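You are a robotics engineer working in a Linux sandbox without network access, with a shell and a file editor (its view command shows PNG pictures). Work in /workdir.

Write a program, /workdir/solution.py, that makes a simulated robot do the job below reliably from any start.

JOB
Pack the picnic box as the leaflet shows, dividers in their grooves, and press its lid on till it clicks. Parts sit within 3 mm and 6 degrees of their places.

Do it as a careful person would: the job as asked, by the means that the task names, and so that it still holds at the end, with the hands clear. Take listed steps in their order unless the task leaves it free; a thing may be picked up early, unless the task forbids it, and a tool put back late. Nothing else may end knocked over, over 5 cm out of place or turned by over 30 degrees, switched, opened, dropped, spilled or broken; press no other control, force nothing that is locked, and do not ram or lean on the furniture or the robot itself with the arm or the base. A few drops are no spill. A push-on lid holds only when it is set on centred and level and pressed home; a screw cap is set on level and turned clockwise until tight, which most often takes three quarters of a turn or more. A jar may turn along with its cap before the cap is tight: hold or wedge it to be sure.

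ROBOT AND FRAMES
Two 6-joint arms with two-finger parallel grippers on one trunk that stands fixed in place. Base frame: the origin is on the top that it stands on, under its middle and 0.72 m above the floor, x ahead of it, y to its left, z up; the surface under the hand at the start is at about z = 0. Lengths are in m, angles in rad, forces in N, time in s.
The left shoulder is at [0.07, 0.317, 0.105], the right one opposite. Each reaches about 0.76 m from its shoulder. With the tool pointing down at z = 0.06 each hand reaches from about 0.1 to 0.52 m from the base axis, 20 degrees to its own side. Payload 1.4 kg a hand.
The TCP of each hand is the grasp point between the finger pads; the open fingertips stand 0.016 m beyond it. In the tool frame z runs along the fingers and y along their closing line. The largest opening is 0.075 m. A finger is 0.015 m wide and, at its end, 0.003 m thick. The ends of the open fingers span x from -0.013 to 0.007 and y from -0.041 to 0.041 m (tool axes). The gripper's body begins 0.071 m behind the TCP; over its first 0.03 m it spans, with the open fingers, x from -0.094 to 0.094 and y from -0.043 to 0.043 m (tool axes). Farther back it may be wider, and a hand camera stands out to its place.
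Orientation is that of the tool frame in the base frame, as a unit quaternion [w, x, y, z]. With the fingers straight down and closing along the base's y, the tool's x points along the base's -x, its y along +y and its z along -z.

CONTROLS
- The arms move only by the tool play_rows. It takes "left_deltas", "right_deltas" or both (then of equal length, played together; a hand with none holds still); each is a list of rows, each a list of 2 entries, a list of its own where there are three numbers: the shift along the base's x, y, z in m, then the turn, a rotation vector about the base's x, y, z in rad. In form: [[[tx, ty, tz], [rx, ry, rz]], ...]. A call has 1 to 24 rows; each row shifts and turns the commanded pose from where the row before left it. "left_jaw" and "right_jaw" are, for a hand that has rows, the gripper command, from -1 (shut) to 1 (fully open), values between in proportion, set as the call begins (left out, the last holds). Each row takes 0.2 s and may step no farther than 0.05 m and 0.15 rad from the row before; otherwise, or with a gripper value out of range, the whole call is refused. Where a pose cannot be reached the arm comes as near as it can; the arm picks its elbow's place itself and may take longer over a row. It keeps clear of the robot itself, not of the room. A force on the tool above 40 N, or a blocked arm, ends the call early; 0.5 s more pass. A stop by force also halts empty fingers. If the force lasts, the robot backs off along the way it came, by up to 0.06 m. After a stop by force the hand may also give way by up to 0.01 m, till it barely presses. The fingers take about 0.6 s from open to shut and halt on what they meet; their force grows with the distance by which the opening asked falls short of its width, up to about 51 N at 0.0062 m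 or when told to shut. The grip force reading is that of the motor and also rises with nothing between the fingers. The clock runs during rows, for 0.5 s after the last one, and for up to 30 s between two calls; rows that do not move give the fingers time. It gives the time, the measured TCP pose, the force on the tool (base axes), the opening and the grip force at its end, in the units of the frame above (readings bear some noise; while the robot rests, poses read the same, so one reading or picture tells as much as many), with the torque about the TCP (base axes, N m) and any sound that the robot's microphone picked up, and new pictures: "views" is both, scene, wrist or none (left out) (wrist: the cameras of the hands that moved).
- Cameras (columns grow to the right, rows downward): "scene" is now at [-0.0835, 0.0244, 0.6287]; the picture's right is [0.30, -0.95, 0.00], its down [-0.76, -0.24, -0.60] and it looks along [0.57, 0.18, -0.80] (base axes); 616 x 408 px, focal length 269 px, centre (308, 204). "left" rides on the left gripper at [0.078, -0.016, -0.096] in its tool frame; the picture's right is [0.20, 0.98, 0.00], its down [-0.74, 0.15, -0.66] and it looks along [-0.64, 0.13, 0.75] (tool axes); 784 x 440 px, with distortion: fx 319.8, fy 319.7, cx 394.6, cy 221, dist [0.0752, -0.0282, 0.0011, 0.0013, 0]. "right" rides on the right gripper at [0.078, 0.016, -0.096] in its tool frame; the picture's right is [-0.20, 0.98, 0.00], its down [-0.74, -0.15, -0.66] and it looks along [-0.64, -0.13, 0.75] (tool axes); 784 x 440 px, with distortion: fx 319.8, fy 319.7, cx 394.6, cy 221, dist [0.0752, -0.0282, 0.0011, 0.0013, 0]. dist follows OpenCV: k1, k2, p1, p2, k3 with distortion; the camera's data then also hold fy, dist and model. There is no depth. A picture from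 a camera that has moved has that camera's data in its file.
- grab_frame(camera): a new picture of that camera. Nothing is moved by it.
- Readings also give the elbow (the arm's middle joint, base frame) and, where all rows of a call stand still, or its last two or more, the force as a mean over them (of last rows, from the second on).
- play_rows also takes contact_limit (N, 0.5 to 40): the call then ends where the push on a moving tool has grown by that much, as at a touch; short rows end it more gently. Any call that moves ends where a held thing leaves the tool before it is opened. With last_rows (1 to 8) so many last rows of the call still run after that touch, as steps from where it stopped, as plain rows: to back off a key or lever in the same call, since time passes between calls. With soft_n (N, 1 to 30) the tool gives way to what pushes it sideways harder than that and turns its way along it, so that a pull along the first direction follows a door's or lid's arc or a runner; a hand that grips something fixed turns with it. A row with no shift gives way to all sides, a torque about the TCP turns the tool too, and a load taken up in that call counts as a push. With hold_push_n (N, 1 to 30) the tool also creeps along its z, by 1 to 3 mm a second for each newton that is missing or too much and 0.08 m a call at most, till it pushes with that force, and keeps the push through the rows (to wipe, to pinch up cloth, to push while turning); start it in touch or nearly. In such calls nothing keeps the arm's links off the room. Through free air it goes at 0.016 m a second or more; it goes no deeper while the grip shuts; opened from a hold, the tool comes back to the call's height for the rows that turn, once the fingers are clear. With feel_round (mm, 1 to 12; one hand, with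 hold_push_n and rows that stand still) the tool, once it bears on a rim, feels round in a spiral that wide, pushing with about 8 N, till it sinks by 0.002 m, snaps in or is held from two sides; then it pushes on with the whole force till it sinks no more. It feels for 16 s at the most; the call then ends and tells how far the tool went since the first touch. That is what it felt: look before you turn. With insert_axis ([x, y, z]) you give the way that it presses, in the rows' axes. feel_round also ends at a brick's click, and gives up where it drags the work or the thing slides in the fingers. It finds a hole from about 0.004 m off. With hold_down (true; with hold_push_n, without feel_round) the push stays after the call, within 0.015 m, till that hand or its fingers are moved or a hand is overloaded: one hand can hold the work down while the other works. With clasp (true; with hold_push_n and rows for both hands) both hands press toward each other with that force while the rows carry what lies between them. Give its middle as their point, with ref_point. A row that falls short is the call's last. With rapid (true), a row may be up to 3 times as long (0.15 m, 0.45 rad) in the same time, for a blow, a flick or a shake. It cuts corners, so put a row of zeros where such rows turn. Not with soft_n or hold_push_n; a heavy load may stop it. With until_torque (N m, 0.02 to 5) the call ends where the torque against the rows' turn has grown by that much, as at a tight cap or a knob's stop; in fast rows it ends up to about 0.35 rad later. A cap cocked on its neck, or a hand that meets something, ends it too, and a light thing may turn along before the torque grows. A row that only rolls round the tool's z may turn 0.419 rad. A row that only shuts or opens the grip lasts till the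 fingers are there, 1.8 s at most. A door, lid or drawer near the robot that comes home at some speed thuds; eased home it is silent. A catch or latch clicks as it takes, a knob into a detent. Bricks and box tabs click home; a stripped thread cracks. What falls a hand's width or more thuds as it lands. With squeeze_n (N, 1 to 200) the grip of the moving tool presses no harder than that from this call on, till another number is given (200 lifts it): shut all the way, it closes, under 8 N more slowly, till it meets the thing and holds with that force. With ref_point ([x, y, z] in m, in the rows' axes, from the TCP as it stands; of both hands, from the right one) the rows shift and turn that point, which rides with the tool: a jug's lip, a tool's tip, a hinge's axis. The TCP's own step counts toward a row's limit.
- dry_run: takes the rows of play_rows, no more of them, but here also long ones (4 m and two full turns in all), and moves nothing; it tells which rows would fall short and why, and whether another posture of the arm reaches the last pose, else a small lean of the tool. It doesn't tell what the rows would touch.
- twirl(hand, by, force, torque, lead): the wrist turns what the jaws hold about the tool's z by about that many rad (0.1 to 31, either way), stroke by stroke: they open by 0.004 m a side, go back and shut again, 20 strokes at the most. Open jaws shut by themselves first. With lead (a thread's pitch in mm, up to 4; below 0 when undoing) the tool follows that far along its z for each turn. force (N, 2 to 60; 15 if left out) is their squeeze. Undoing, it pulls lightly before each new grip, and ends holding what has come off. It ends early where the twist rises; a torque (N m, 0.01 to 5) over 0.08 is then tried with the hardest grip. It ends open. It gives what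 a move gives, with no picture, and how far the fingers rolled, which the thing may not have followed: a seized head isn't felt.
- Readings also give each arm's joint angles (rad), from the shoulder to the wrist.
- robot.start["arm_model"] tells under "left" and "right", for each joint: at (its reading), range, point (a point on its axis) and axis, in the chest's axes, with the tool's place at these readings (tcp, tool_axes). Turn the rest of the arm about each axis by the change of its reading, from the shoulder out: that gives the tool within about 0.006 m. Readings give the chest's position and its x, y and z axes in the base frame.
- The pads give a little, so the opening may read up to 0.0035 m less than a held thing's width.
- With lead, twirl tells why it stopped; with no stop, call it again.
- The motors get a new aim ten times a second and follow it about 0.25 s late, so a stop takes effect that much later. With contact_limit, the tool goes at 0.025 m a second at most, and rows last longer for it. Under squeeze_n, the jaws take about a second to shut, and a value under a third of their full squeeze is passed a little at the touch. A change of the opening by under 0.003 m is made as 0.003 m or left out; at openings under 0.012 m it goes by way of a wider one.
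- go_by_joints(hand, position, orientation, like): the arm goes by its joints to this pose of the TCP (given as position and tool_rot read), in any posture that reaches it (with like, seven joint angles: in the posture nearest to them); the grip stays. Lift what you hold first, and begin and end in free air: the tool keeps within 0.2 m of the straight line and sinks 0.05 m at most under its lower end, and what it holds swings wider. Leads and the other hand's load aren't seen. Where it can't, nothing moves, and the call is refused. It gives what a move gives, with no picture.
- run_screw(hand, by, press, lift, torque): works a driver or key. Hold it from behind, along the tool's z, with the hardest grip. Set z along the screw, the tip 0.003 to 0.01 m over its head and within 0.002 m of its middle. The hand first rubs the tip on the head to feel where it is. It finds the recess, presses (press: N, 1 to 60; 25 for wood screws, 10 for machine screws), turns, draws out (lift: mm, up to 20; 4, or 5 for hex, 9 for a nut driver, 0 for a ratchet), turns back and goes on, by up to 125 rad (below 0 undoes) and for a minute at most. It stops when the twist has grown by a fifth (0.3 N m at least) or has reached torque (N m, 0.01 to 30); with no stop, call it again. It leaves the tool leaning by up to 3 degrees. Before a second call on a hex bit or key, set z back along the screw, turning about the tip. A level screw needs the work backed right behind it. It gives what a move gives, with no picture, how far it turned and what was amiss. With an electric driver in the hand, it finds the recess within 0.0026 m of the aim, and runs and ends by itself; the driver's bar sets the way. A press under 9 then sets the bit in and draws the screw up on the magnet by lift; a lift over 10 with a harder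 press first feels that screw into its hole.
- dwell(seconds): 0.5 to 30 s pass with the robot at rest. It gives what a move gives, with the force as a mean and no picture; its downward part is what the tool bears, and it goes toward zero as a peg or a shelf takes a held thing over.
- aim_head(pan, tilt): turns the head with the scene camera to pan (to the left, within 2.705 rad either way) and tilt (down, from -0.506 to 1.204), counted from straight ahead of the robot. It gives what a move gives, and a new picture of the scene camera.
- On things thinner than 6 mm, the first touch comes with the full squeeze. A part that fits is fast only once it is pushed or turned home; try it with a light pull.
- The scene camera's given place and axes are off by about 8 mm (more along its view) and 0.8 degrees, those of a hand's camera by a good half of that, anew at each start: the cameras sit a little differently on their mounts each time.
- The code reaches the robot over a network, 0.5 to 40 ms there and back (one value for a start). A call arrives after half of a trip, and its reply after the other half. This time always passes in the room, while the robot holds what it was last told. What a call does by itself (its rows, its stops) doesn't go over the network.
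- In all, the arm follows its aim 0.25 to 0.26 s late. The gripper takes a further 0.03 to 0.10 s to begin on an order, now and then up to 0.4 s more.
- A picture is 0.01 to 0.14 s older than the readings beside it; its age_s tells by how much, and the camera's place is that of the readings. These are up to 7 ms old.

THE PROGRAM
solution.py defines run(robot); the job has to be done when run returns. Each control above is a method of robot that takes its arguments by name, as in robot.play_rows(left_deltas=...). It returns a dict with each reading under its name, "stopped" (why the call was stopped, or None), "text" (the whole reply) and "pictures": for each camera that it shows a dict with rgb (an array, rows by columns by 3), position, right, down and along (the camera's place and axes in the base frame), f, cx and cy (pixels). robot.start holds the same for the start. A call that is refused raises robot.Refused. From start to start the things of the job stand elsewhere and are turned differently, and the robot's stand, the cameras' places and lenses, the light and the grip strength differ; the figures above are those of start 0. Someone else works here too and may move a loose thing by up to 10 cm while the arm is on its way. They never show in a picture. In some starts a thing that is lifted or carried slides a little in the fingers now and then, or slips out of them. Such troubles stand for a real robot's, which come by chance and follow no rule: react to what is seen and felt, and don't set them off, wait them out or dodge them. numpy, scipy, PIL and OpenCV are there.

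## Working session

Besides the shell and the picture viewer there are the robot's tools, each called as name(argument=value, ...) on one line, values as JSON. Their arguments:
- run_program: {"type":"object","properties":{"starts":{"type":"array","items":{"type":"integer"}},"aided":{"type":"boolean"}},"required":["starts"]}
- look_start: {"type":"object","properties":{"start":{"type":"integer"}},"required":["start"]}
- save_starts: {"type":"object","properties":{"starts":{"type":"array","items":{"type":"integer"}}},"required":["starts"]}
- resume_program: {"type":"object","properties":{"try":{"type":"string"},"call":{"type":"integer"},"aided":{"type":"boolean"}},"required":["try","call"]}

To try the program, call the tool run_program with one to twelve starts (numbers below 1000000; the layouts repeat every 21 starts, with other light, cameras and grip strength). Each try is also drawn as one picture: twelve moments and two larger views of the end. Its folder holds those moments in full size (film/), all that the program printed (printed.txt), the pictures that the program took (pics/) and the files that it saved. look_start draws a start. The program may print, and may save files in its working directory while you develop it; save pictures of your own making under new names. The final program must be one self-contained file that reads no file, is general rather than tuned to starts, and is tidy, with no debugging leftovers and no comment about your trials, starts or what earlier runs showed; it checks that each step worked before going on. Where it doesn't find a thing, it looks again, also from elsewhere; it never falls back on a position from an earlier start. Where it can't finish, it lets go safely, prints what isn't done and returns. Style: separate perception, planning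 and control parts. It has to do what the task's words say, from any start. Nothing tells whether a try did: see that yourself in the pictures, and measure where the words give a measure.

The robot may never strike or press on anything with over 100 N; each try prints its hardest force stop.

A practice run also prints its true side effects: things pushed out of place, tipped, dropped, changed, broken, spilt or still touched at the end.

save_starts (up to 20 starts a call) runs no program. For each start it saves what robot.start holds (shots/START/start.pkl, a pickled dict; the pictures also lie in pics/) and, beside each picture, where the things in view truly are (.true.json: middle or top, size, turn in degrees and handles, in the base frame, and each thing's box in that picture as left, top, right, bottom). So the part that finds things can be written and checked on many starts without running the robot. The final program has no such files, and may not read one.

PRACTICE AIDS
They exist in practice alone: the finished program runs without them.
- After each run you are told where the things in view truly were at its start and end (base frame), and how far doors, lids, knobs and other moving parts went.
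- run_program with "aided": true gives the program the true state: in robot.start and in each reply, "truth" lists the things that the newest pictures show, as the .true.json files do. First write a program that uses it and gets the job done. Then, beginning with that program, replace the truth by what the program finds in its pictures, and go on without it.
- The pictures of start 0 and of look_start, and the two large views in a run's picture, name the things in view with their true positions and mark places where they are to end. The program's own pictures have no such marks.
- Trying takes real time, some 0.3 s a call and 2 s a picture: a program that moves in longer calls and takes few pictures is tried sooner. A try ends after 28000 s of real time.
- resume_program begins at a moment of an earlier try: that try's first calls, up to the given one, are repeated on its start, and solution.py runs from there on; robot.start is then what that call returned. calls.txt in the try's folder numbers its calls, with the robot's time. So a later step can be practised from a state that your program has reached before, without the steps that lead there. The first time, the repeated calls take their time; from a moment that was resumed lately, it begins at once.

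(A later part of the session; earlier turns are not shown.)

```bash
cd /workdir; ls; wc -l src/*.py; cat solution.py; cat rec.py; cat smoke.py
```

```text
__pycache__
a.py
b.py
ba0.py
build.py
col.py
dev.py
e.py
fing.py
fit0.py
held.py
jt.py
jw.py
lag.py
lag2.py
ld.py
lg.py
lg.sh
main.py
mont.py
pics
pk.py
probe.py
rd.py
rec.py
rect.py
replay.py
runs
rv.py
shots
smoke.py
snap.py
sol_rec.py
solution.py
src
start0
sub.py
t_fing.py
t_fing2.py
t_log.py
t_plan.py
t_scene.py
tr.py
tune.py
v
viz.py
zm.py
zoom.py
    91 src/a_geom.py
   254 src/b_parts.py
   253 src/c_image.py
   602 src/d_scene.py
   355 src/e_plan.py
   554 src/f_control.py
  2109 total
import sys; sys.path.insert(0,'/workdir')
import rec
def run(robot): rec.run(robot)
"""dev recorder: logs calls, snapshots the scene before each observe, checkpoints the packer."""
import pickle,io,os,time,sys,numpy as np
import main as M,cv2
cv2.setNumThreads(1)
np.set_printoptions(linewidth=200,suppress=True,precision=1)
SHARED={n:v for n,v in vars(M).items() if isinstance(v,(M.Kind,M.Solid))}
for n,v in list(SHARED.items()):
    if isinstance(v,M.Kind):
        SHARED[n+'.solids']=v.solids
IDS={id(v):n for n,v in SHARED.items()}
class P(pickle.Pickler):
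    def persistent_id(s,o):
        if id(o) in IDS: return IDS[id(o)]
        if isinstance(o,Rec): return 'robot'
        if isinstance(o,(M.Picture,M.Match)): return 'none'
class U(pickle.Unpickler):
    robot=None
    def persistent_load(s,k): return s.robot if k=='robot' else None if k=='none' else SHARED[k]
def save(o,f):
    with open(f,'wb') as h: P(h,4).dump(o)
def load(f,robot=None):
    u=U(open(f,'rb'));u.robot=robot;o=u.load()
    sc=o[0] if isinstance(o,tuple) else o.scene
    for h in sc.hands.values(): h.solids=M.finger_solids(h.width)
    for t in sc.things:
        t.solids=t.kind.solids
    sc.__dict__.setdefault('hints',{});sc.__dict__.setdefault('unsearched',np.ones(len(M.AROUND_MAT)))
    return o
EVENTS=('take','leave','jostle','lose','refute')
class Abort(Exception): pass
class Rec:
    setbacks=0;limit=99;calls=99999
    def __init__(s,robot,n=0):
        s.r=robot;s.start=robot.start;s.Refused=robot.Refused;s.n=n;s.clock=0;s.depth=0;os.makedirs('snap',exist_ok=True);s.f=open('log.pkl','wb');s.truth=robot.start.get('truth');s.keep('start',{},robot.start)
    def keep(s,name,kw,r):
        q={k:v for k,v in r.items() if k!='pictures'};pickle.dump((s.n,name,kw,q),s.f);s.f.flush();s.clock=r.get('clock',s.clock);s.truth=r.get('truth',s.truth)
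    def __getattr__(s,name):
        def call(**kw):
            r=getattr(s.r,name)(**kw);s.n+=1;s.keep(name,kw,r);return r
        return call
def install(rec):
    out=open('dev.txt','w');t0=time.time()
    def log(*a):
        print(f'{rec.n:4d} {rec.clock:6.1f} {time.time()-t0:5.0f}',*a,file=out,flush=True)
        rec.setbacks+=a[0]=='SETBACK'
        if a[0]=='=== ' and (rec.setbacks>=rec.limit or rec.n>rec.calls): raise Abort
    M.log=log
    obs=M.Scene.observe
    def observe(sc,name,data):
        save((sc,name,data,rec.truth),f'snap/{rec.n:04d}{name[0]}.pkl');t=time.process_time();obs(sc,name,data)
        log('  look',name,f'{time.process_time()-t:.1f}s',' | '.join(f'{k[:16]} {m.support:.2f}/{m.count}' if m else k for k,m in sc.fits if m or k=='WIDE'))
    M.Scene.observe=observe
    for nm in EVENTS:
        def wrap(nm,f):
            def g(sc,*a):
                rec.depth+=1
                if rec.depth==1: pickle.dump((rec.n,'event',nm,[('T',sc.things.index(x)) if isinstance(x,M.Thing) else ('H',x.name) if isinstance(x,M.Hand) else ('V',x) for x in a]),rec.f)
                try: return f(sc,*a)
                finally: rec.depth-=1
            return g
        if hasattr(M.Scene,nm): setattr(M.Scene,nm,wrap(nm,getattr(M.Scene,nm)))
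    def checkpoint(pk,thing):
        log('=== ',thing.kind.name);save(pk,f'snap/cp{rec.n:04d}.pkl')
    M.checkpoint=checkpoint
    return log
def start_no():
    import re
    for p in [os.getcwd()]+list(os.environ.values()):
        m=re.search(r'start(\d+)',p)
        if m: return int(m[1])
def run(robot,resume=None,only=None,limit=9,calls=900):
    rec=Rec(robot,int(resume[-8:-4]) if resume else 0);rec.limit=limit;rec.calls=calls;log=install(rec)
    try:
        if resume:
            pk=load(resume,rec);pk.finish()
        elif only is not None:
            pk=M.Packer(rec);pk.reviewed=True;pk.reviews=9;M.Packer.review=lambda s: s.locate(s.scene.box)
            for t in pk.scene.parts: t.packed=not any(k in t.kind.name for k in only)
            pk.run()
        else: M.run(rec)
    except Abort: print('ABORT')
    finally: log('end')
"""runs solution.py against a kinematic mock until the first pictures stop making sense; catches plain errors"""
import sys,os,pickle,numpy as np,runpy,tempfile
from main import *
class Done(BaseException): pass
class R:
    class Refused(Exception): pass
    def __init__(s): s.start=pickle.load(open('/workdir/shots/5/start.pkl','rb'));s.r=dict(s.start);s.n=0
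    def play_rows(s,**k):
        s.n+=1
        if s.n>3: raise Done
        return dict(s.r,stopped=None,text='')
    def dry_run(s,**k): return dict(stopped=None,text='')
    def grab_frame(s,camera): return dict(pictures=s.start['pictures'])
    def aim_head(s,**k): return dict(s.r)
os.chdir(tempfile.mkdtemp())
try: runpy.run_path('/workdir/solution.py')['run'](R())
except Done: print('smoke ok')
```

```bash
cd /workdir; cat src/f_control.py
```

```text
# ======================================================================================
# Control: moving an arm
# ======================================================================================

class Setback(Exception):
    """A step did not work out and has to be begun again."""


class Arm:
    """Moves one hand, and passes on to the scene what the robot reports."""

    STRIDE, SWING, ROWS = 0.04, 0.14, 24
    STICTION = np.array([6, 7, 12, 10, 7, 6]) * 1e-3    # how far a joint's aim may stray before it follows
    SETTLING = (2.2, -1.6, 1.05, -0.5, 0)

    def __init__(self, robot, planner, hand):
        self.robot, self.planner, self.scene, self.hand = robot, planner, planner.scene, hand
        self.command, self.settled = hand.reading, 1
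        self.snapped = False    # whether the lid has been heard to snap on while this hand held it

    def _length(self, step):
        return max(norm(step[:3]) / self.STRIDE, norm(step[3:]) / self.SWING)

    def _falls_short(self, reply):
        return any(key.startswith(self.hand.name + " hand") for key in reply)

    def play(self, *readings, still=0, opening=None, **options):
        """Lead the arm through readings, a row or more for each."""
        name, rows = self.hand.name, []
        for start, end in zip((self.command, *readings), readings):
            step = step_between(start, end)
            count = int(self._length(step)) + 1
            rows += [(step / count).reshape(2, 3).tolist()] * count
        rows += [[[0, 0, 0], [0, 0, 0]]] * still
        if opening is not None:
            options[name + "_jaw"] = float(np.clip(2 * opening / OPEN - 1, -1, 1))
        for first in range(0, len(rows), self.ROWS):
            try:
                reply = self.robot.play_rows(**{name + "_deltas": rows[first:first + self.ROWS]}, **options)
            except self.robot.Refused as refusal:
                self.resume()
                raise Setback(str(refusal))
            self.scene.read(reply)
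            self.snapped |= self.hand.held is self.scene.lid and any(word in reply.get("heard", "") for word in ("snap", "click"))
            log("HEARD", reply["heard"]) if "heard" in reply else 0  #DEV
            short = self._falls_short(reply)
            if short and readings:
                self.planner.barred.append((self.hand, self.hand.truth(readings[-1])))
            if short or reply["stopped"]:
                log("STOP", reply["stopped"], [(k, v) for k, v in reply.items() if " hand" in k])  #DEV
                self.resume()
                raise Setback(reply["stopped"] or "the arm does not reach there")
        self.command = readings[-1] if readings else self.command

    def resume(self):
        """Go on from where the tool has got to."""
        self.command, self.settled = self.hand.reading, 0

    def _reading_for(self, pose):
        reading = self.hand.reading_for(pose)
        if self.hand.linkage.joints(reading)[2] < Linkage.BEND + 0.08:
            self.planner.barred.append((self.hand, pose))
            raise Setback("the arm would be overstretched")
        return reading

    def _rocked(self, reading, amount):
        """A reading with every joint rocked a little, in the way that shifts the fingertips least."""
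        linkage = self.hand.linkage
        joints = linkage.joints(reading)
        ways = np.array(list(itertools.product((1,), *[(1, -1)] * 4, (1,)))) * self.STICTION
        way = ways[norm((linkage.tool(joints + ways) - linkage.tool(joints))[:, :3, 3]).argmin()]
        rocked = (joints + amount * way).clip(np.minimum(linkage.LOW, joints), np.maximum(linkage.HIGH, joints))
        return linkage.tool(rocked) @ inverse(linkage.tool(joints)) @ reading

    def slide(self, *poses, settle=True, **options):
        """Go straight through true poses. Rocking the joints on the way keeps their friction from holding them back."""
        way = [self.command]
        for pose in poses:
            start, step = way[-1], step_between(way[-1], self._reading_for(pose))
            count = max(int(max(norm(step[:3]) / (9 * MM), norm(step[3:]) / 0.07)) + 1, min(len(poses), 2))
            way += [stepped(start, step * k / count) for k in range(1, count + 1)]
        amounts = [1.6 * (-1) ** k for k in range(len(way) - 2, 0, -1)] + list(self.SETTLING if settle else [0])
        self.play(*map(self._rocked, way[1:] + way[-1:] * len(self.SETTLING), amounts), **options)
        lag = step_between(self.command, self.hand.reading)
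        log("   slide", lag * 1e3, self.hand.force)  #DEV
        if settle and (norm(lag[:3]) < 2.5 * MM or self.settled == 0):
            self.settled += 1
            self.command = stepped(self.command, lag / min(self.settled, 6))

    def miss(self, pose, lever=25 * MM):
        """How far the worst of the points within a lever's length of the pads is from where it should be."""
        step = step_between(self.hand.pose @ shift(*BITE), pose @ shift(*BITE))
        return max(norm(step[:3]), lever * norm(step[3:]))

    def steer(self, goal, tolerance, lever=25 * MM, rounds=3, watch=(), **options):
        """Slide to a goal, which each look refines, until the tool is seen within the tolerance of it."""
        for _ in range(rounds):
            self.slide(goal(), **options)
            self.look(*watch)
            log("   miss", step_between(self.hand.pose, goal()) * 1e3)  #DEV
            if self.miss(goal(), lever) < tolerance:
                return
        if self.miss(goal(), lever) > tolerance + 3 * MM:
            raise Setback("the hand does not get where it should")

    def lowest(self, pose):
        """The height of the lowest point of the gripper, or of what it holds, at a tool pose."""
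        return carry(pose, load_points(self.hand))[:, 2].min()

    def above(self, pose):
        """A pose raised clear of everything on the table, with the wrist bent no further than it can."""
        linkage = self.hand.linkage
        reading = self.hand.reading_for(raised(self.hand, pose, max(self.planner.cruise() - self.lowest(pose), 0)))
        joints = linkage.joints(reading)
        eased = np.r_[joints[:3], joints.clip(linkage.LOW + 0.03, linkage.HIGH - 0.03)[3:]]
        return self.hand.truth(linkage.tool(eased) @ inverse(linkage.tool(joints)) @ reading)

    def rise(self):
        if self.lowest(self.hand.pose) < self.planner.cruise() - 8 * MM:
            self.slide(self.above(self.hand.pose), settle=False)
        if self.lowest(self.hand.pose) < self.planner.cruise() - 14 * MM:
            self.resume()
            self.slide(self.above(self.hand.pose))

    def reaches(self, *poses):
        """Ask the robot whether it would travel to a true pose and slide on to others; if not, the last is barred."""
        self.rise()
        readings = [self.hand.reading_for(pose) for pose in poses]
        way = [self.command, *self.planner.route(self.hand, self.hand.reading, readings[0])[5::5], *readings[1:]]
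        rows = [step_between(start, end).reshape(2, 3).tolist() for start, end in zip(way, way[1:])]
        reply = self.robot.dry_run(**{self.hand.name + "_deltas": rows})
        if self._falls_short(reply):
            log("BARRED", reply["text"][:130])  #DEV
            self.planner.barred.append((self.hand, poses[-1]))
        return not self._falls_short(reply)

    def travel(self, pose, opening=None):
        """Go over everything on the table to a true pose."""
        self.rise()
        way, kept = self.planner.route(self.hand, self.hand.reading, self._reading_for(pose)), [self.command]
        for reading, after in zip(way[1:], way[2:]):
            if self._length(step_between(kept[-1], after)) >= 1:
                kept.append(reading)
        self.play(*kept[1:], way[-1], still=1, opening=opening)
        log("   travel", step_between(self.hand.pose, pose) * 1e3)  #DEV

    def look(self, *watch):
        """Take a picture, which has to show the watched things."""
        self.scene.observe(self.hand.name, self.robot.grab_frame(camera=self.hand.name)["pictures"][self.hand.name])
        self.expect(*watch)

    def expect(self, *things):
        for thing in things:
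            if not self.scene.shows(thing):
                if thing is not self.hand.held:
                    self.scene.lose(thing)
                raise Setback("the %s is not where it was" % thing.kind.name)

    def close(self, width, squeeze):
        """Shut the fingers on something of a width: with a force, or else step by step until it is slightly dented."""
        if squeeze:
            return self.play(still=1, opening=0, squeeze_n=squeeze)
        for dent in (-0.6, 3.2, 6.3, 9.4):
            with contextlib.suppress(Setback):      # food that gives is easily mistaken for food that has gone
                self.play(still=2, opening=width - dent * MM, squeeze_n=200)
            log(" dent", dent, self.hand.width * 1e3, self.hand.grip)  #DEV
            if dent > 0 and (self.hand.grip > 1.2 or self.holds(width)):
                return

    def holds(self, width):
        """Whether the fingers bear on something of about this width."""
        forces = [self.hand.grip]
        while np.mean(forces) < 1.2 and len(forces) < 3:
            with contextlib.suppress(Setback):
                self.play(still=1)
            forces.append(self.hand.grip)
        log(" holds", self.hand.width * 1e3, width * 1e3, forces)  #DEV
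        return np.mean(forces) > 0.5 and 0.5 * width < self.hand.width < 1.2 * width + 3 * MM


# ======================================================================================
# Control: the job
# ======================================================================================

class Packer:
    """Packs the parts one by one, and checks each step by sight or touch."""

    ATTEMPTS = 12

    def __init__(self, robot):
        self.robot, self.scene = robot, Scene(robot.start)
        self.planner = Planner(self.scene)
        self.arms = {hand: Arm(robot, self.planner, hand) for hand in self.planner.hands}
        self.attempts, self.placings = Counter(), Counter()
        self.reviews, self.reviewed = 0, False
        self.since = 0      # the count of pictures when the last review began
        self.move, self.unseen = None, 0
        self.gaze = robot.start["head pan, tilt"]

    @property
    def closed(self):
        return any(arm.snapped for arm in self.arms.values())

    def run(self):
        self.scene.observe("scene", self.robot.start["pictures"]["scene"])
        self.finish()

    def finish(self):
        while (thing := self.upcoming()) and self.attempts[thing] < self.ATTEMPTS:
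            checkpoint(self, thing)  #DEV
            self.attempts[thing] += 1
            try:
                self.advance(thing)
            except Setback as setback:
                print("Setback with the %s: %s" % (thing.kind.name, setback))
                log("SETBACK", setback)  #DEV
        self.withdraw()
        undone = [t.kind.name for t in self.scene.parts if not t.packed or self.planner.misfit(t) > 1]
        undone += ["lid"] * (not self.closed)
        print("Not done: " + ", ".join(undone) if undone else "The box is packed and its lid has clicked home.")

    def leeway(self, thing):
        """The share of the tolerance that a part may use up: little at first, more once it has been set right."""
        return max(min(0.5 + 0.17 * self.placings[thing], 1.2), 0.95 * (self.reviews > 0))

    def upcoming(self):
        """The thing to deal with next; the box itself stands for a look at it from both sides."""
        scene = self.scene
        held = [hand.held for hand in self.arms if hand.held]
        if held or self.closed:
            return None if self.closed else held[0]
        part = self.planner.next_part()
        if not scene.box.sure or not (part or self.reviewed):
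            return scene.box
        return part or scene.lid

    def advance(self, thing):
        """Bring a thing one stage nearer to where it belongs."""
        self.steady()
        if thing is self.scene.box:
            return self.review()
        self.locate(self.scene.box)
        if not isinstance(thing.parent, Hand):
            self.locate(thing)
            packable = thing.parent is self.scene.box and thing.kind is not LID
            if packable and (self.verified(thing) or not self.mendable(thing)):
                log("PACKED", thing.kind.name, "%.2f" % self.planner.misfit(thing))  #DEV
                thing.packed = True
                return
            self.pick(thing)
            self.reviewed &= thing.kind is LID or self.reviews > 2
        self.scene.focus, arm = thing, self.arms[thing.parent]
        if self.move.spot is not None or self.unseen > 1 or not self.planner.set_down(arm.hand, self.planner.delivery(thing), self.move.width):
            self.set_aside(arm)
        elif thing.kind in DIVIDERS:
            self.insert(arm)
        elif thing.kind is LID:
            self.cover(arm)
        else:
            self.put(arm, lambda: self.planner.delivery(thing), self.scene.box)

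    def steady(self):
        """Make sure that what should be in a hand still is, and that both hands are clear of the table's things."""
        for hand, arm in self.arms.items():
            if hand.held:
                arm.play(still=3)
            if hand.held and not arm.holds(hand.girth):
                arm.look()
                if not self.scene.shows(hand.held) or hand.held.kind.squeeze:
                    print("The %s has slipped out of the fingers." % hand.held.kind.name)
                    self.scene.lose(hand.held)
                    arm.play(still=2, opening=min(hand.girth + 20 * MM, OPEN))
            arm.rise()

    def withdraw(self):
        """Set down whatever is still held, and draw both hands back."""
        for hand, arm in self.arms.items():
            steps = [] if self.closed else [self.steady, lambda: hand.held and self.set_aside(arm)]
            for step in steps + [lambda: hand.held and self.lower(arm), lambda: arm.travel(self.planner.parking(hand))]:
                with contextlib.suppress(Setback):
                    step()

    # ---- looking ----------------------------------------------------------------------

    def overview(self, sideways=0.0, down=0.0):
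        reply = self.robot.aim_head(pan=self.gaze[0] + sideways, tilt=min(self.gaze[1] + down, 1.2))
        self.scene.read(reply)
        self.scene.observe("scene", reply["pictures"]["scene"])

    def make_way(self, arm, point):
        """Draw the other arm back if it stands near a point."""
        for other in self.arms.values():
            if other is not arm and self.planner.crowds(other.hand, arm.hand, point):
                other.travel(self.planner.parking(other.hand, point))

    def inspect(self, point, across=np.zeros(3), distance=0.07):
        """Look at a point with the hand that reaches it best, across a direction if one is given."""
        for _ in range(12):
            hand, pose = self.planner.viewpoint(point, across, distance)
            arm = self.arms[hand]
            self.make_way(arm, point)
            if arm.reaches(pose):
                break
        else:
            raise Setback("no hand gets a view of it")
        arm.travel(pose, opening=None if hand.held or hand.width > 20 * MM else OPEN)
        arm.look()
        return arm

    def review(self):
        """Look at the box from its long side and its short side, and note which parts are still in their places."""
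        box = self.scene.box
        self.locate(box)
        packed, self.since = [thing for thing in self.scene.parts if thing.packed], self.scene.count
        for thing in packed:
            thing.packed = not thing.kind.small
        try:
            for axis in (0, 1) if packed else (1,):
                self.inspect(box.middle, box.pose[:3, axis], 0.09)
        finally:
            for thing in packed:
                thing.packed = thing.seen > self.since and self.planner.misfit(thing) < 0.95
        self.reviewed = len(packed) == len(self.scene.parts)
        self.reviews += self.reviewed
        log("REVIEW", " ".join("%.2f" % self.planner.misfit(t) + "?" * (t.seen <= self.since) for t in packed))  #DEV

    def mendable(self, thing):
        """Whether a part that is off its place can be taken out again."""
        return self.attempts[thing] < self.ATTEMPTS - 2 and self.planner.choose(thing) is not None

    def verified(self, thing):
        """Whether a part in the box is in its place; if that is in doubt, it is looked at from two sides."""
        for axis in (0, 1):
            if thing.seen <= self.since or self.leeway(thing) < self.planner.misfit(thing) < 3:
                self.inspect(thing.middle, thing.pose[:3, axis] if thing.kind in DIVIDERS else self.scene.box.pose[:3, axis])
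        if thing.lost:
            raise Setback("it is not where it was put")
        return self.planner.misfit(thing) <= self.leeway(thing)

    def lookouts(self, thing):
        """Look ever more widely for a thing, pausing after each look."""
        yield
        if thing.parent:
            yield self.inspect(thing.middle, thing.pose[:3, 0])
        yield self.overview()
        if thing.known:
            yield self.inspect(thing.middle, distance=0.1)
        for hand, arm in self.arms.items():
            arm.travel(self.planner.parking(hand))
        for sideways, down in ((0, 0), (0.5, -0.15), (-0.6, 0), (0, 0.25)):
            yield self.overview(sideways, down)
        for point in self.planner.beats(thing):
            with contextlib.suppress(Setback):
                self.inspect(point, distance=0.1)
            yield

    def locate(self, thing):
        """Find a thing and confirm it from close by."""
        self.scene.focus = thing
        for _ in self.lookouts(thing):
            if not thing.lost and not thing.sure:
                count = self.scene.count
                for axis in (0, 1):
                    if not thing.sure:
                        self.inspect(thing.middle, np.zeros(3) if thing.kind.small and not axis else thing.pose[:3, axis])
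                if thing.seen > count:
                    thing.sure = True
                else:
                    self.scene.refute(thing)
                    if thing.kind.small and self.planner.next_part() is not thing:
                        raise Setback("it was something else")
            if not thing.lost:
                return
        self.scene.phantoms.clear()
        self.scene.unsearched[:] = 1
        self.attempts[thing] += self.ATTEMPTS // 3
        raise Setback("the %s is not to be found" % thing.kind.name)

    # ---- taking -----------------------------------------------------------------------

    def approach(self, thing):
        """Hover over a thing, ready for the best grip on it as it is seen from there."""
        prefer = None
        for _ in range(40):
            move = self.planner.choose(thing, prefer)
            if move is None:
                break
            arm, pose = self.arms[move.hand], thing.pose @ move.tool
            if prefer and prefer[0] is arm.hand and arm.miss(arm.above(pose), 0.06) < 25 * MM:
                if arm.reaches(arm.above(pose), pose):
                    return arm, move
                continue
            log("pick", thing.kind.name, move.hand.name, np.array(move.cost) * (1, 1e3), thing.middle * 1e3, "tilt %.0f" % (np.arccos(-(thing.pose @ move.tool)[2, 2]) / DEG), move.spot is None)  #DEV
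            self.make_way(arm, thing.middle)
            if arm.reaches(arm.above(pose), pose):
                arm.travel(arm.above(pose), move.opening)
                arm.look(thing)
                prefer = move.hand, pose
        self.planner.barred.clear()
        thing.sure = False
        raise Setback("no grip reaches it")

    def pick(self, thing):
        arm, move = self.approach(thing)
        height = carry(thing.pose, thing.kind.points)[:, 2].max() + 7 * MM - arm.lowest(thing.pose @ move.tool)
        arm.steer(lambda: raised(arm.hand, thing.pose @ move.tool, np.clip(height, 10 * MM, 40 * MM)), 3 * MM,
                  watch=[thing], opening=move.opening)
        arm.steer(lambda: thing.pose @ move.tool, 1.8 * MM)
        arm.close(move.width, thing.kind.squeeze)
        if not arm.holds(move.width):
            arm.play(still=3, opening=move.opening)
            self.scene.lose(thing)
            raise Setback("the fingers did not close on it")
        self.scene.take(arm.hand, thing, inverse(move.tool), move.width)
        self.move, self.unseen = move, 0
        arm.rise()

    # ---- setting down -----------------------------------------------------------------

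    def bring(self, arm, target, parent):
        """Carry the held thing to above a target; gives a function for the tool's pose there, and the room it has."""
        thing = arm.hand.held

        def goal(offset=np.eye(4)):
            return target() @ choice[0] @ offset @ inverse(thing.local)

        self.make_way(arm, target()[:3, 3])
        while choice := self.planner.set_down(arm.hand, target(), self.move.width):
            if arm.reaches(arm.above(goal()), goal()):
                break
        else:
            raise Setback("it cannot be set down as it is held")
        log("bring room", choice[1] * 1e3)  #DEV
        arm.travel(arm.above(goal()))
        arm.look(*[parent] * bool(parent))
        if not self.scene.shows(thing) and self.unseen < 2:
            self.unseen += 1
            raise Setback("it is not seen in the fingers")
        return goal, choice[1]

    def release(self, arm, parent, opening):
        thing = arm.hand.held
        arm.play(still=2, opening=max(opening, arm.hand.width + 3.2 * MM))
        self.scene.leave(arm.hand, parent, self.planner.place(thing)[2, 3] if parent else self.scene.level(thing.middle))
        self.placings[thing] += parent is not None
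        arm.rise()
        if thing.kind in DIVIDERS:
            arm = self.inspect(thing.middle, thing.pose[:3, 0])
        else:
            arm.look()
        arm.expect(thing)
        log("DONE", thing.kind.name, "%.2f" % self.planner.misfit(thing), self.planner.error(thing))  #DEV

    def put(self, arm, target, parent):
        goal, room = self.bring(arm, target, parent)
        if parent is None and not self.planner.vacant(arm.hand.held, target()):
            raise Setback("something lies on the spot")
        if parent:
            arm.steer(lambda: shift(z=35 * MM) @ goal(), 1.2 * MM, watch=[parent])
        arm.steer(goal, (1.2 if parent else 2.5) * MM, rounds=2)
        self.release(arm, parent, min(self.move.width + 2 * np.clip(room, 1.2 * MM, 6 * MM), OPEN))

    def set_aside(self, arm):
        """Set the held thing down on a free spot, to be taken again in a better grip."""
        spot, hand = self.move.spot, arm.hand
        if spot is None or not self.planner.vacant(hand.held, spot) or not self.planner.set_down(hand, spot, self.move.width):
            spot = self.move.spot = self.planner.refuge(hand, self.move.width)
        if spot is None:
            raise Setback("there is no free spot for it")
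        self.put(arm, lambda: spot, None)

    def lower(self, arm):
        """Lower the held thing where it is until it touches, and let go."""
        with contextlib.suppress(Setback):
            arm.slide(shift(z=-arm.lowest(arm.hand.pose)) @ arm.hand.pose, settle=False, contact_limit=4)
        self.release(arm, None, OPEN)

    def square(self, arm):
        """Press the held divider on the box's floor in a light grip, so that it sits square in the fingers."""
        thing, box = arm.hand.held, self.scene.box
        ratings = [self.planner.set_down(arm.hand, pose, self.move.width) for pose in self.planner.stands(thing)]
        side = np.argmin([rating[2] if rating else np.inf for rating in ratings])
        goal, _ = self.bring(arm, lambda: self.planner.stands(thing)[side], box)
        arm.steer(lambda: goal(shift(z=14 * MM)), 2 * MM, watch=[box])
        arm.slide(goal(shift(z=-3 * MM)), settle=False, opening=0, squeeze_n=5)
        arm.close(self.move.width, thing.kind.squeeze)
        arm.look()
        self.scene.seat(arm.hand, FLOOR)
        log("   seated", twist_of(arm.hand.held.local @ self.move.tool) * 1e3, arm.hand.force)  #DEV

    def insert(self, arm):
        """Feel the far end into its groove and push it home along the box, then feel the near end down into its own."""
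        thing, box = arm.hand.held, self.scene.box
        self.square(arm)
        goal, _ = self.bring(arm, lambda: self.planner.place(thing), box)
        half, near = thing.kind.half[0], -np.sign((goal() @ thing.local)[:3, 0] @ box.pose[:3, :2].sum(1))

        def stage(height, back, dip=7, far_side=0, near_side=0):
            """The tool's pose for the near end's height, the far end's dip and either end's sidestep, in mm."""
            end = shift(near * half)
            slant = turn(2, near * (near_side - far_side) * MM / half / 2) @ turn(1, -near * dip * MM / half / 2)
            return goal(shift(near * back * MM, near_side * MM, height * MM) @ end @ slant @ inverse(end))

        def offset():
            """How far the divider's middle is from its place, back towards the near end and up."""
            there = inverse(goal() @ thing.local) @ thing.pose
            return near * there[0, 3], there[2, 3]

        arm.steer(lambda: stage(34, 9), 1.5 * MM, half, watch=[box, thing])
        arm.steer(lambda: stage(25, 9), 0.9 * MM, half)
        for sway, home in ((1.2, 2.2), (2, 2.8), (3, 3.4)):
            first = 5 if thing.kind is LONG_DIVIDER else 7.5
            ways = zip((first, first - 1, first - 2, first - 3, first - 4, 0, -1), sway * np.array([0, 1, -1, 1, -1, 0.4, 0]))
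            arm.slide(*[stage(25, back, 7, side, side / 2) for back, side in ways])
            self.scene.jostle()
            arm.look()
            log("   home", np.array(offset()) * 1e3, self.planner.error(thing))  #DEV
            if offset()[0] < home * MM:
                break
        else:
            raise Setback("it has not found its first groove")
        arm.steer(lambda: stage(24, -0.6, 5), 0.9 * MM, half, rounds=2)
        ways = zip((22, 21, 20, 19, 18, 15), (0, 1.2, -1.2, 1.8, -1.8, 0))
        arm.slide(*[stage(height, -0.5, 2, 0, side) for height, side in ways])
        for _ in range(2):
            self.scene.jostle()
            arm.look()
            log("   in", np.array(offset()) * 1e3, self.planner.error(thing), arm.hand.force)  #DEV
            if arm.hand.force[2] > 6 and offset()[1] > 9 * MM:
                raise Setback("it has not found its second groove")
            arm.slide(stage(-1, 0, 0))
        self.release(arm, box, 15 * MM)

    def cover(self, arm):
        """Set the lid on, centred and level, and press it ever harder until it snaps."""
        lid, box = arm.hand.held, self.scene.box
        goal, _ = self.bring(arm, lambda: self.planner.place(lid), box)
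        arm.steer(lambda: goal(shift(z=24 * MM)), 1.5 * MM, 0.1, watch=[box])
        arm.steer(lambda: goal(shift(z=13 * MM)), 1 * MM, 0.1)
        seat = goal()
        arm.slide(shift(z=2 * MM) @ seat)
        for depth in range(3, 28, 4):
            if not arm.snapped and arm.hand.force[2] < 28:
                arm.play(arm.hand.reading_for(shift(z=-depth * MM) @ seat), still=2)
                log("   press", depth, arm.hand.force)  #DEV
        arm.slide(seat, settle=False)
        if not arm.snapped:
            self.scene.jostle()
            raise Setback("it has not snapped on")
        self.release(arm, box, self.move.width + 16 * MM)


def run(robot):
    Packer(robot).run()
```

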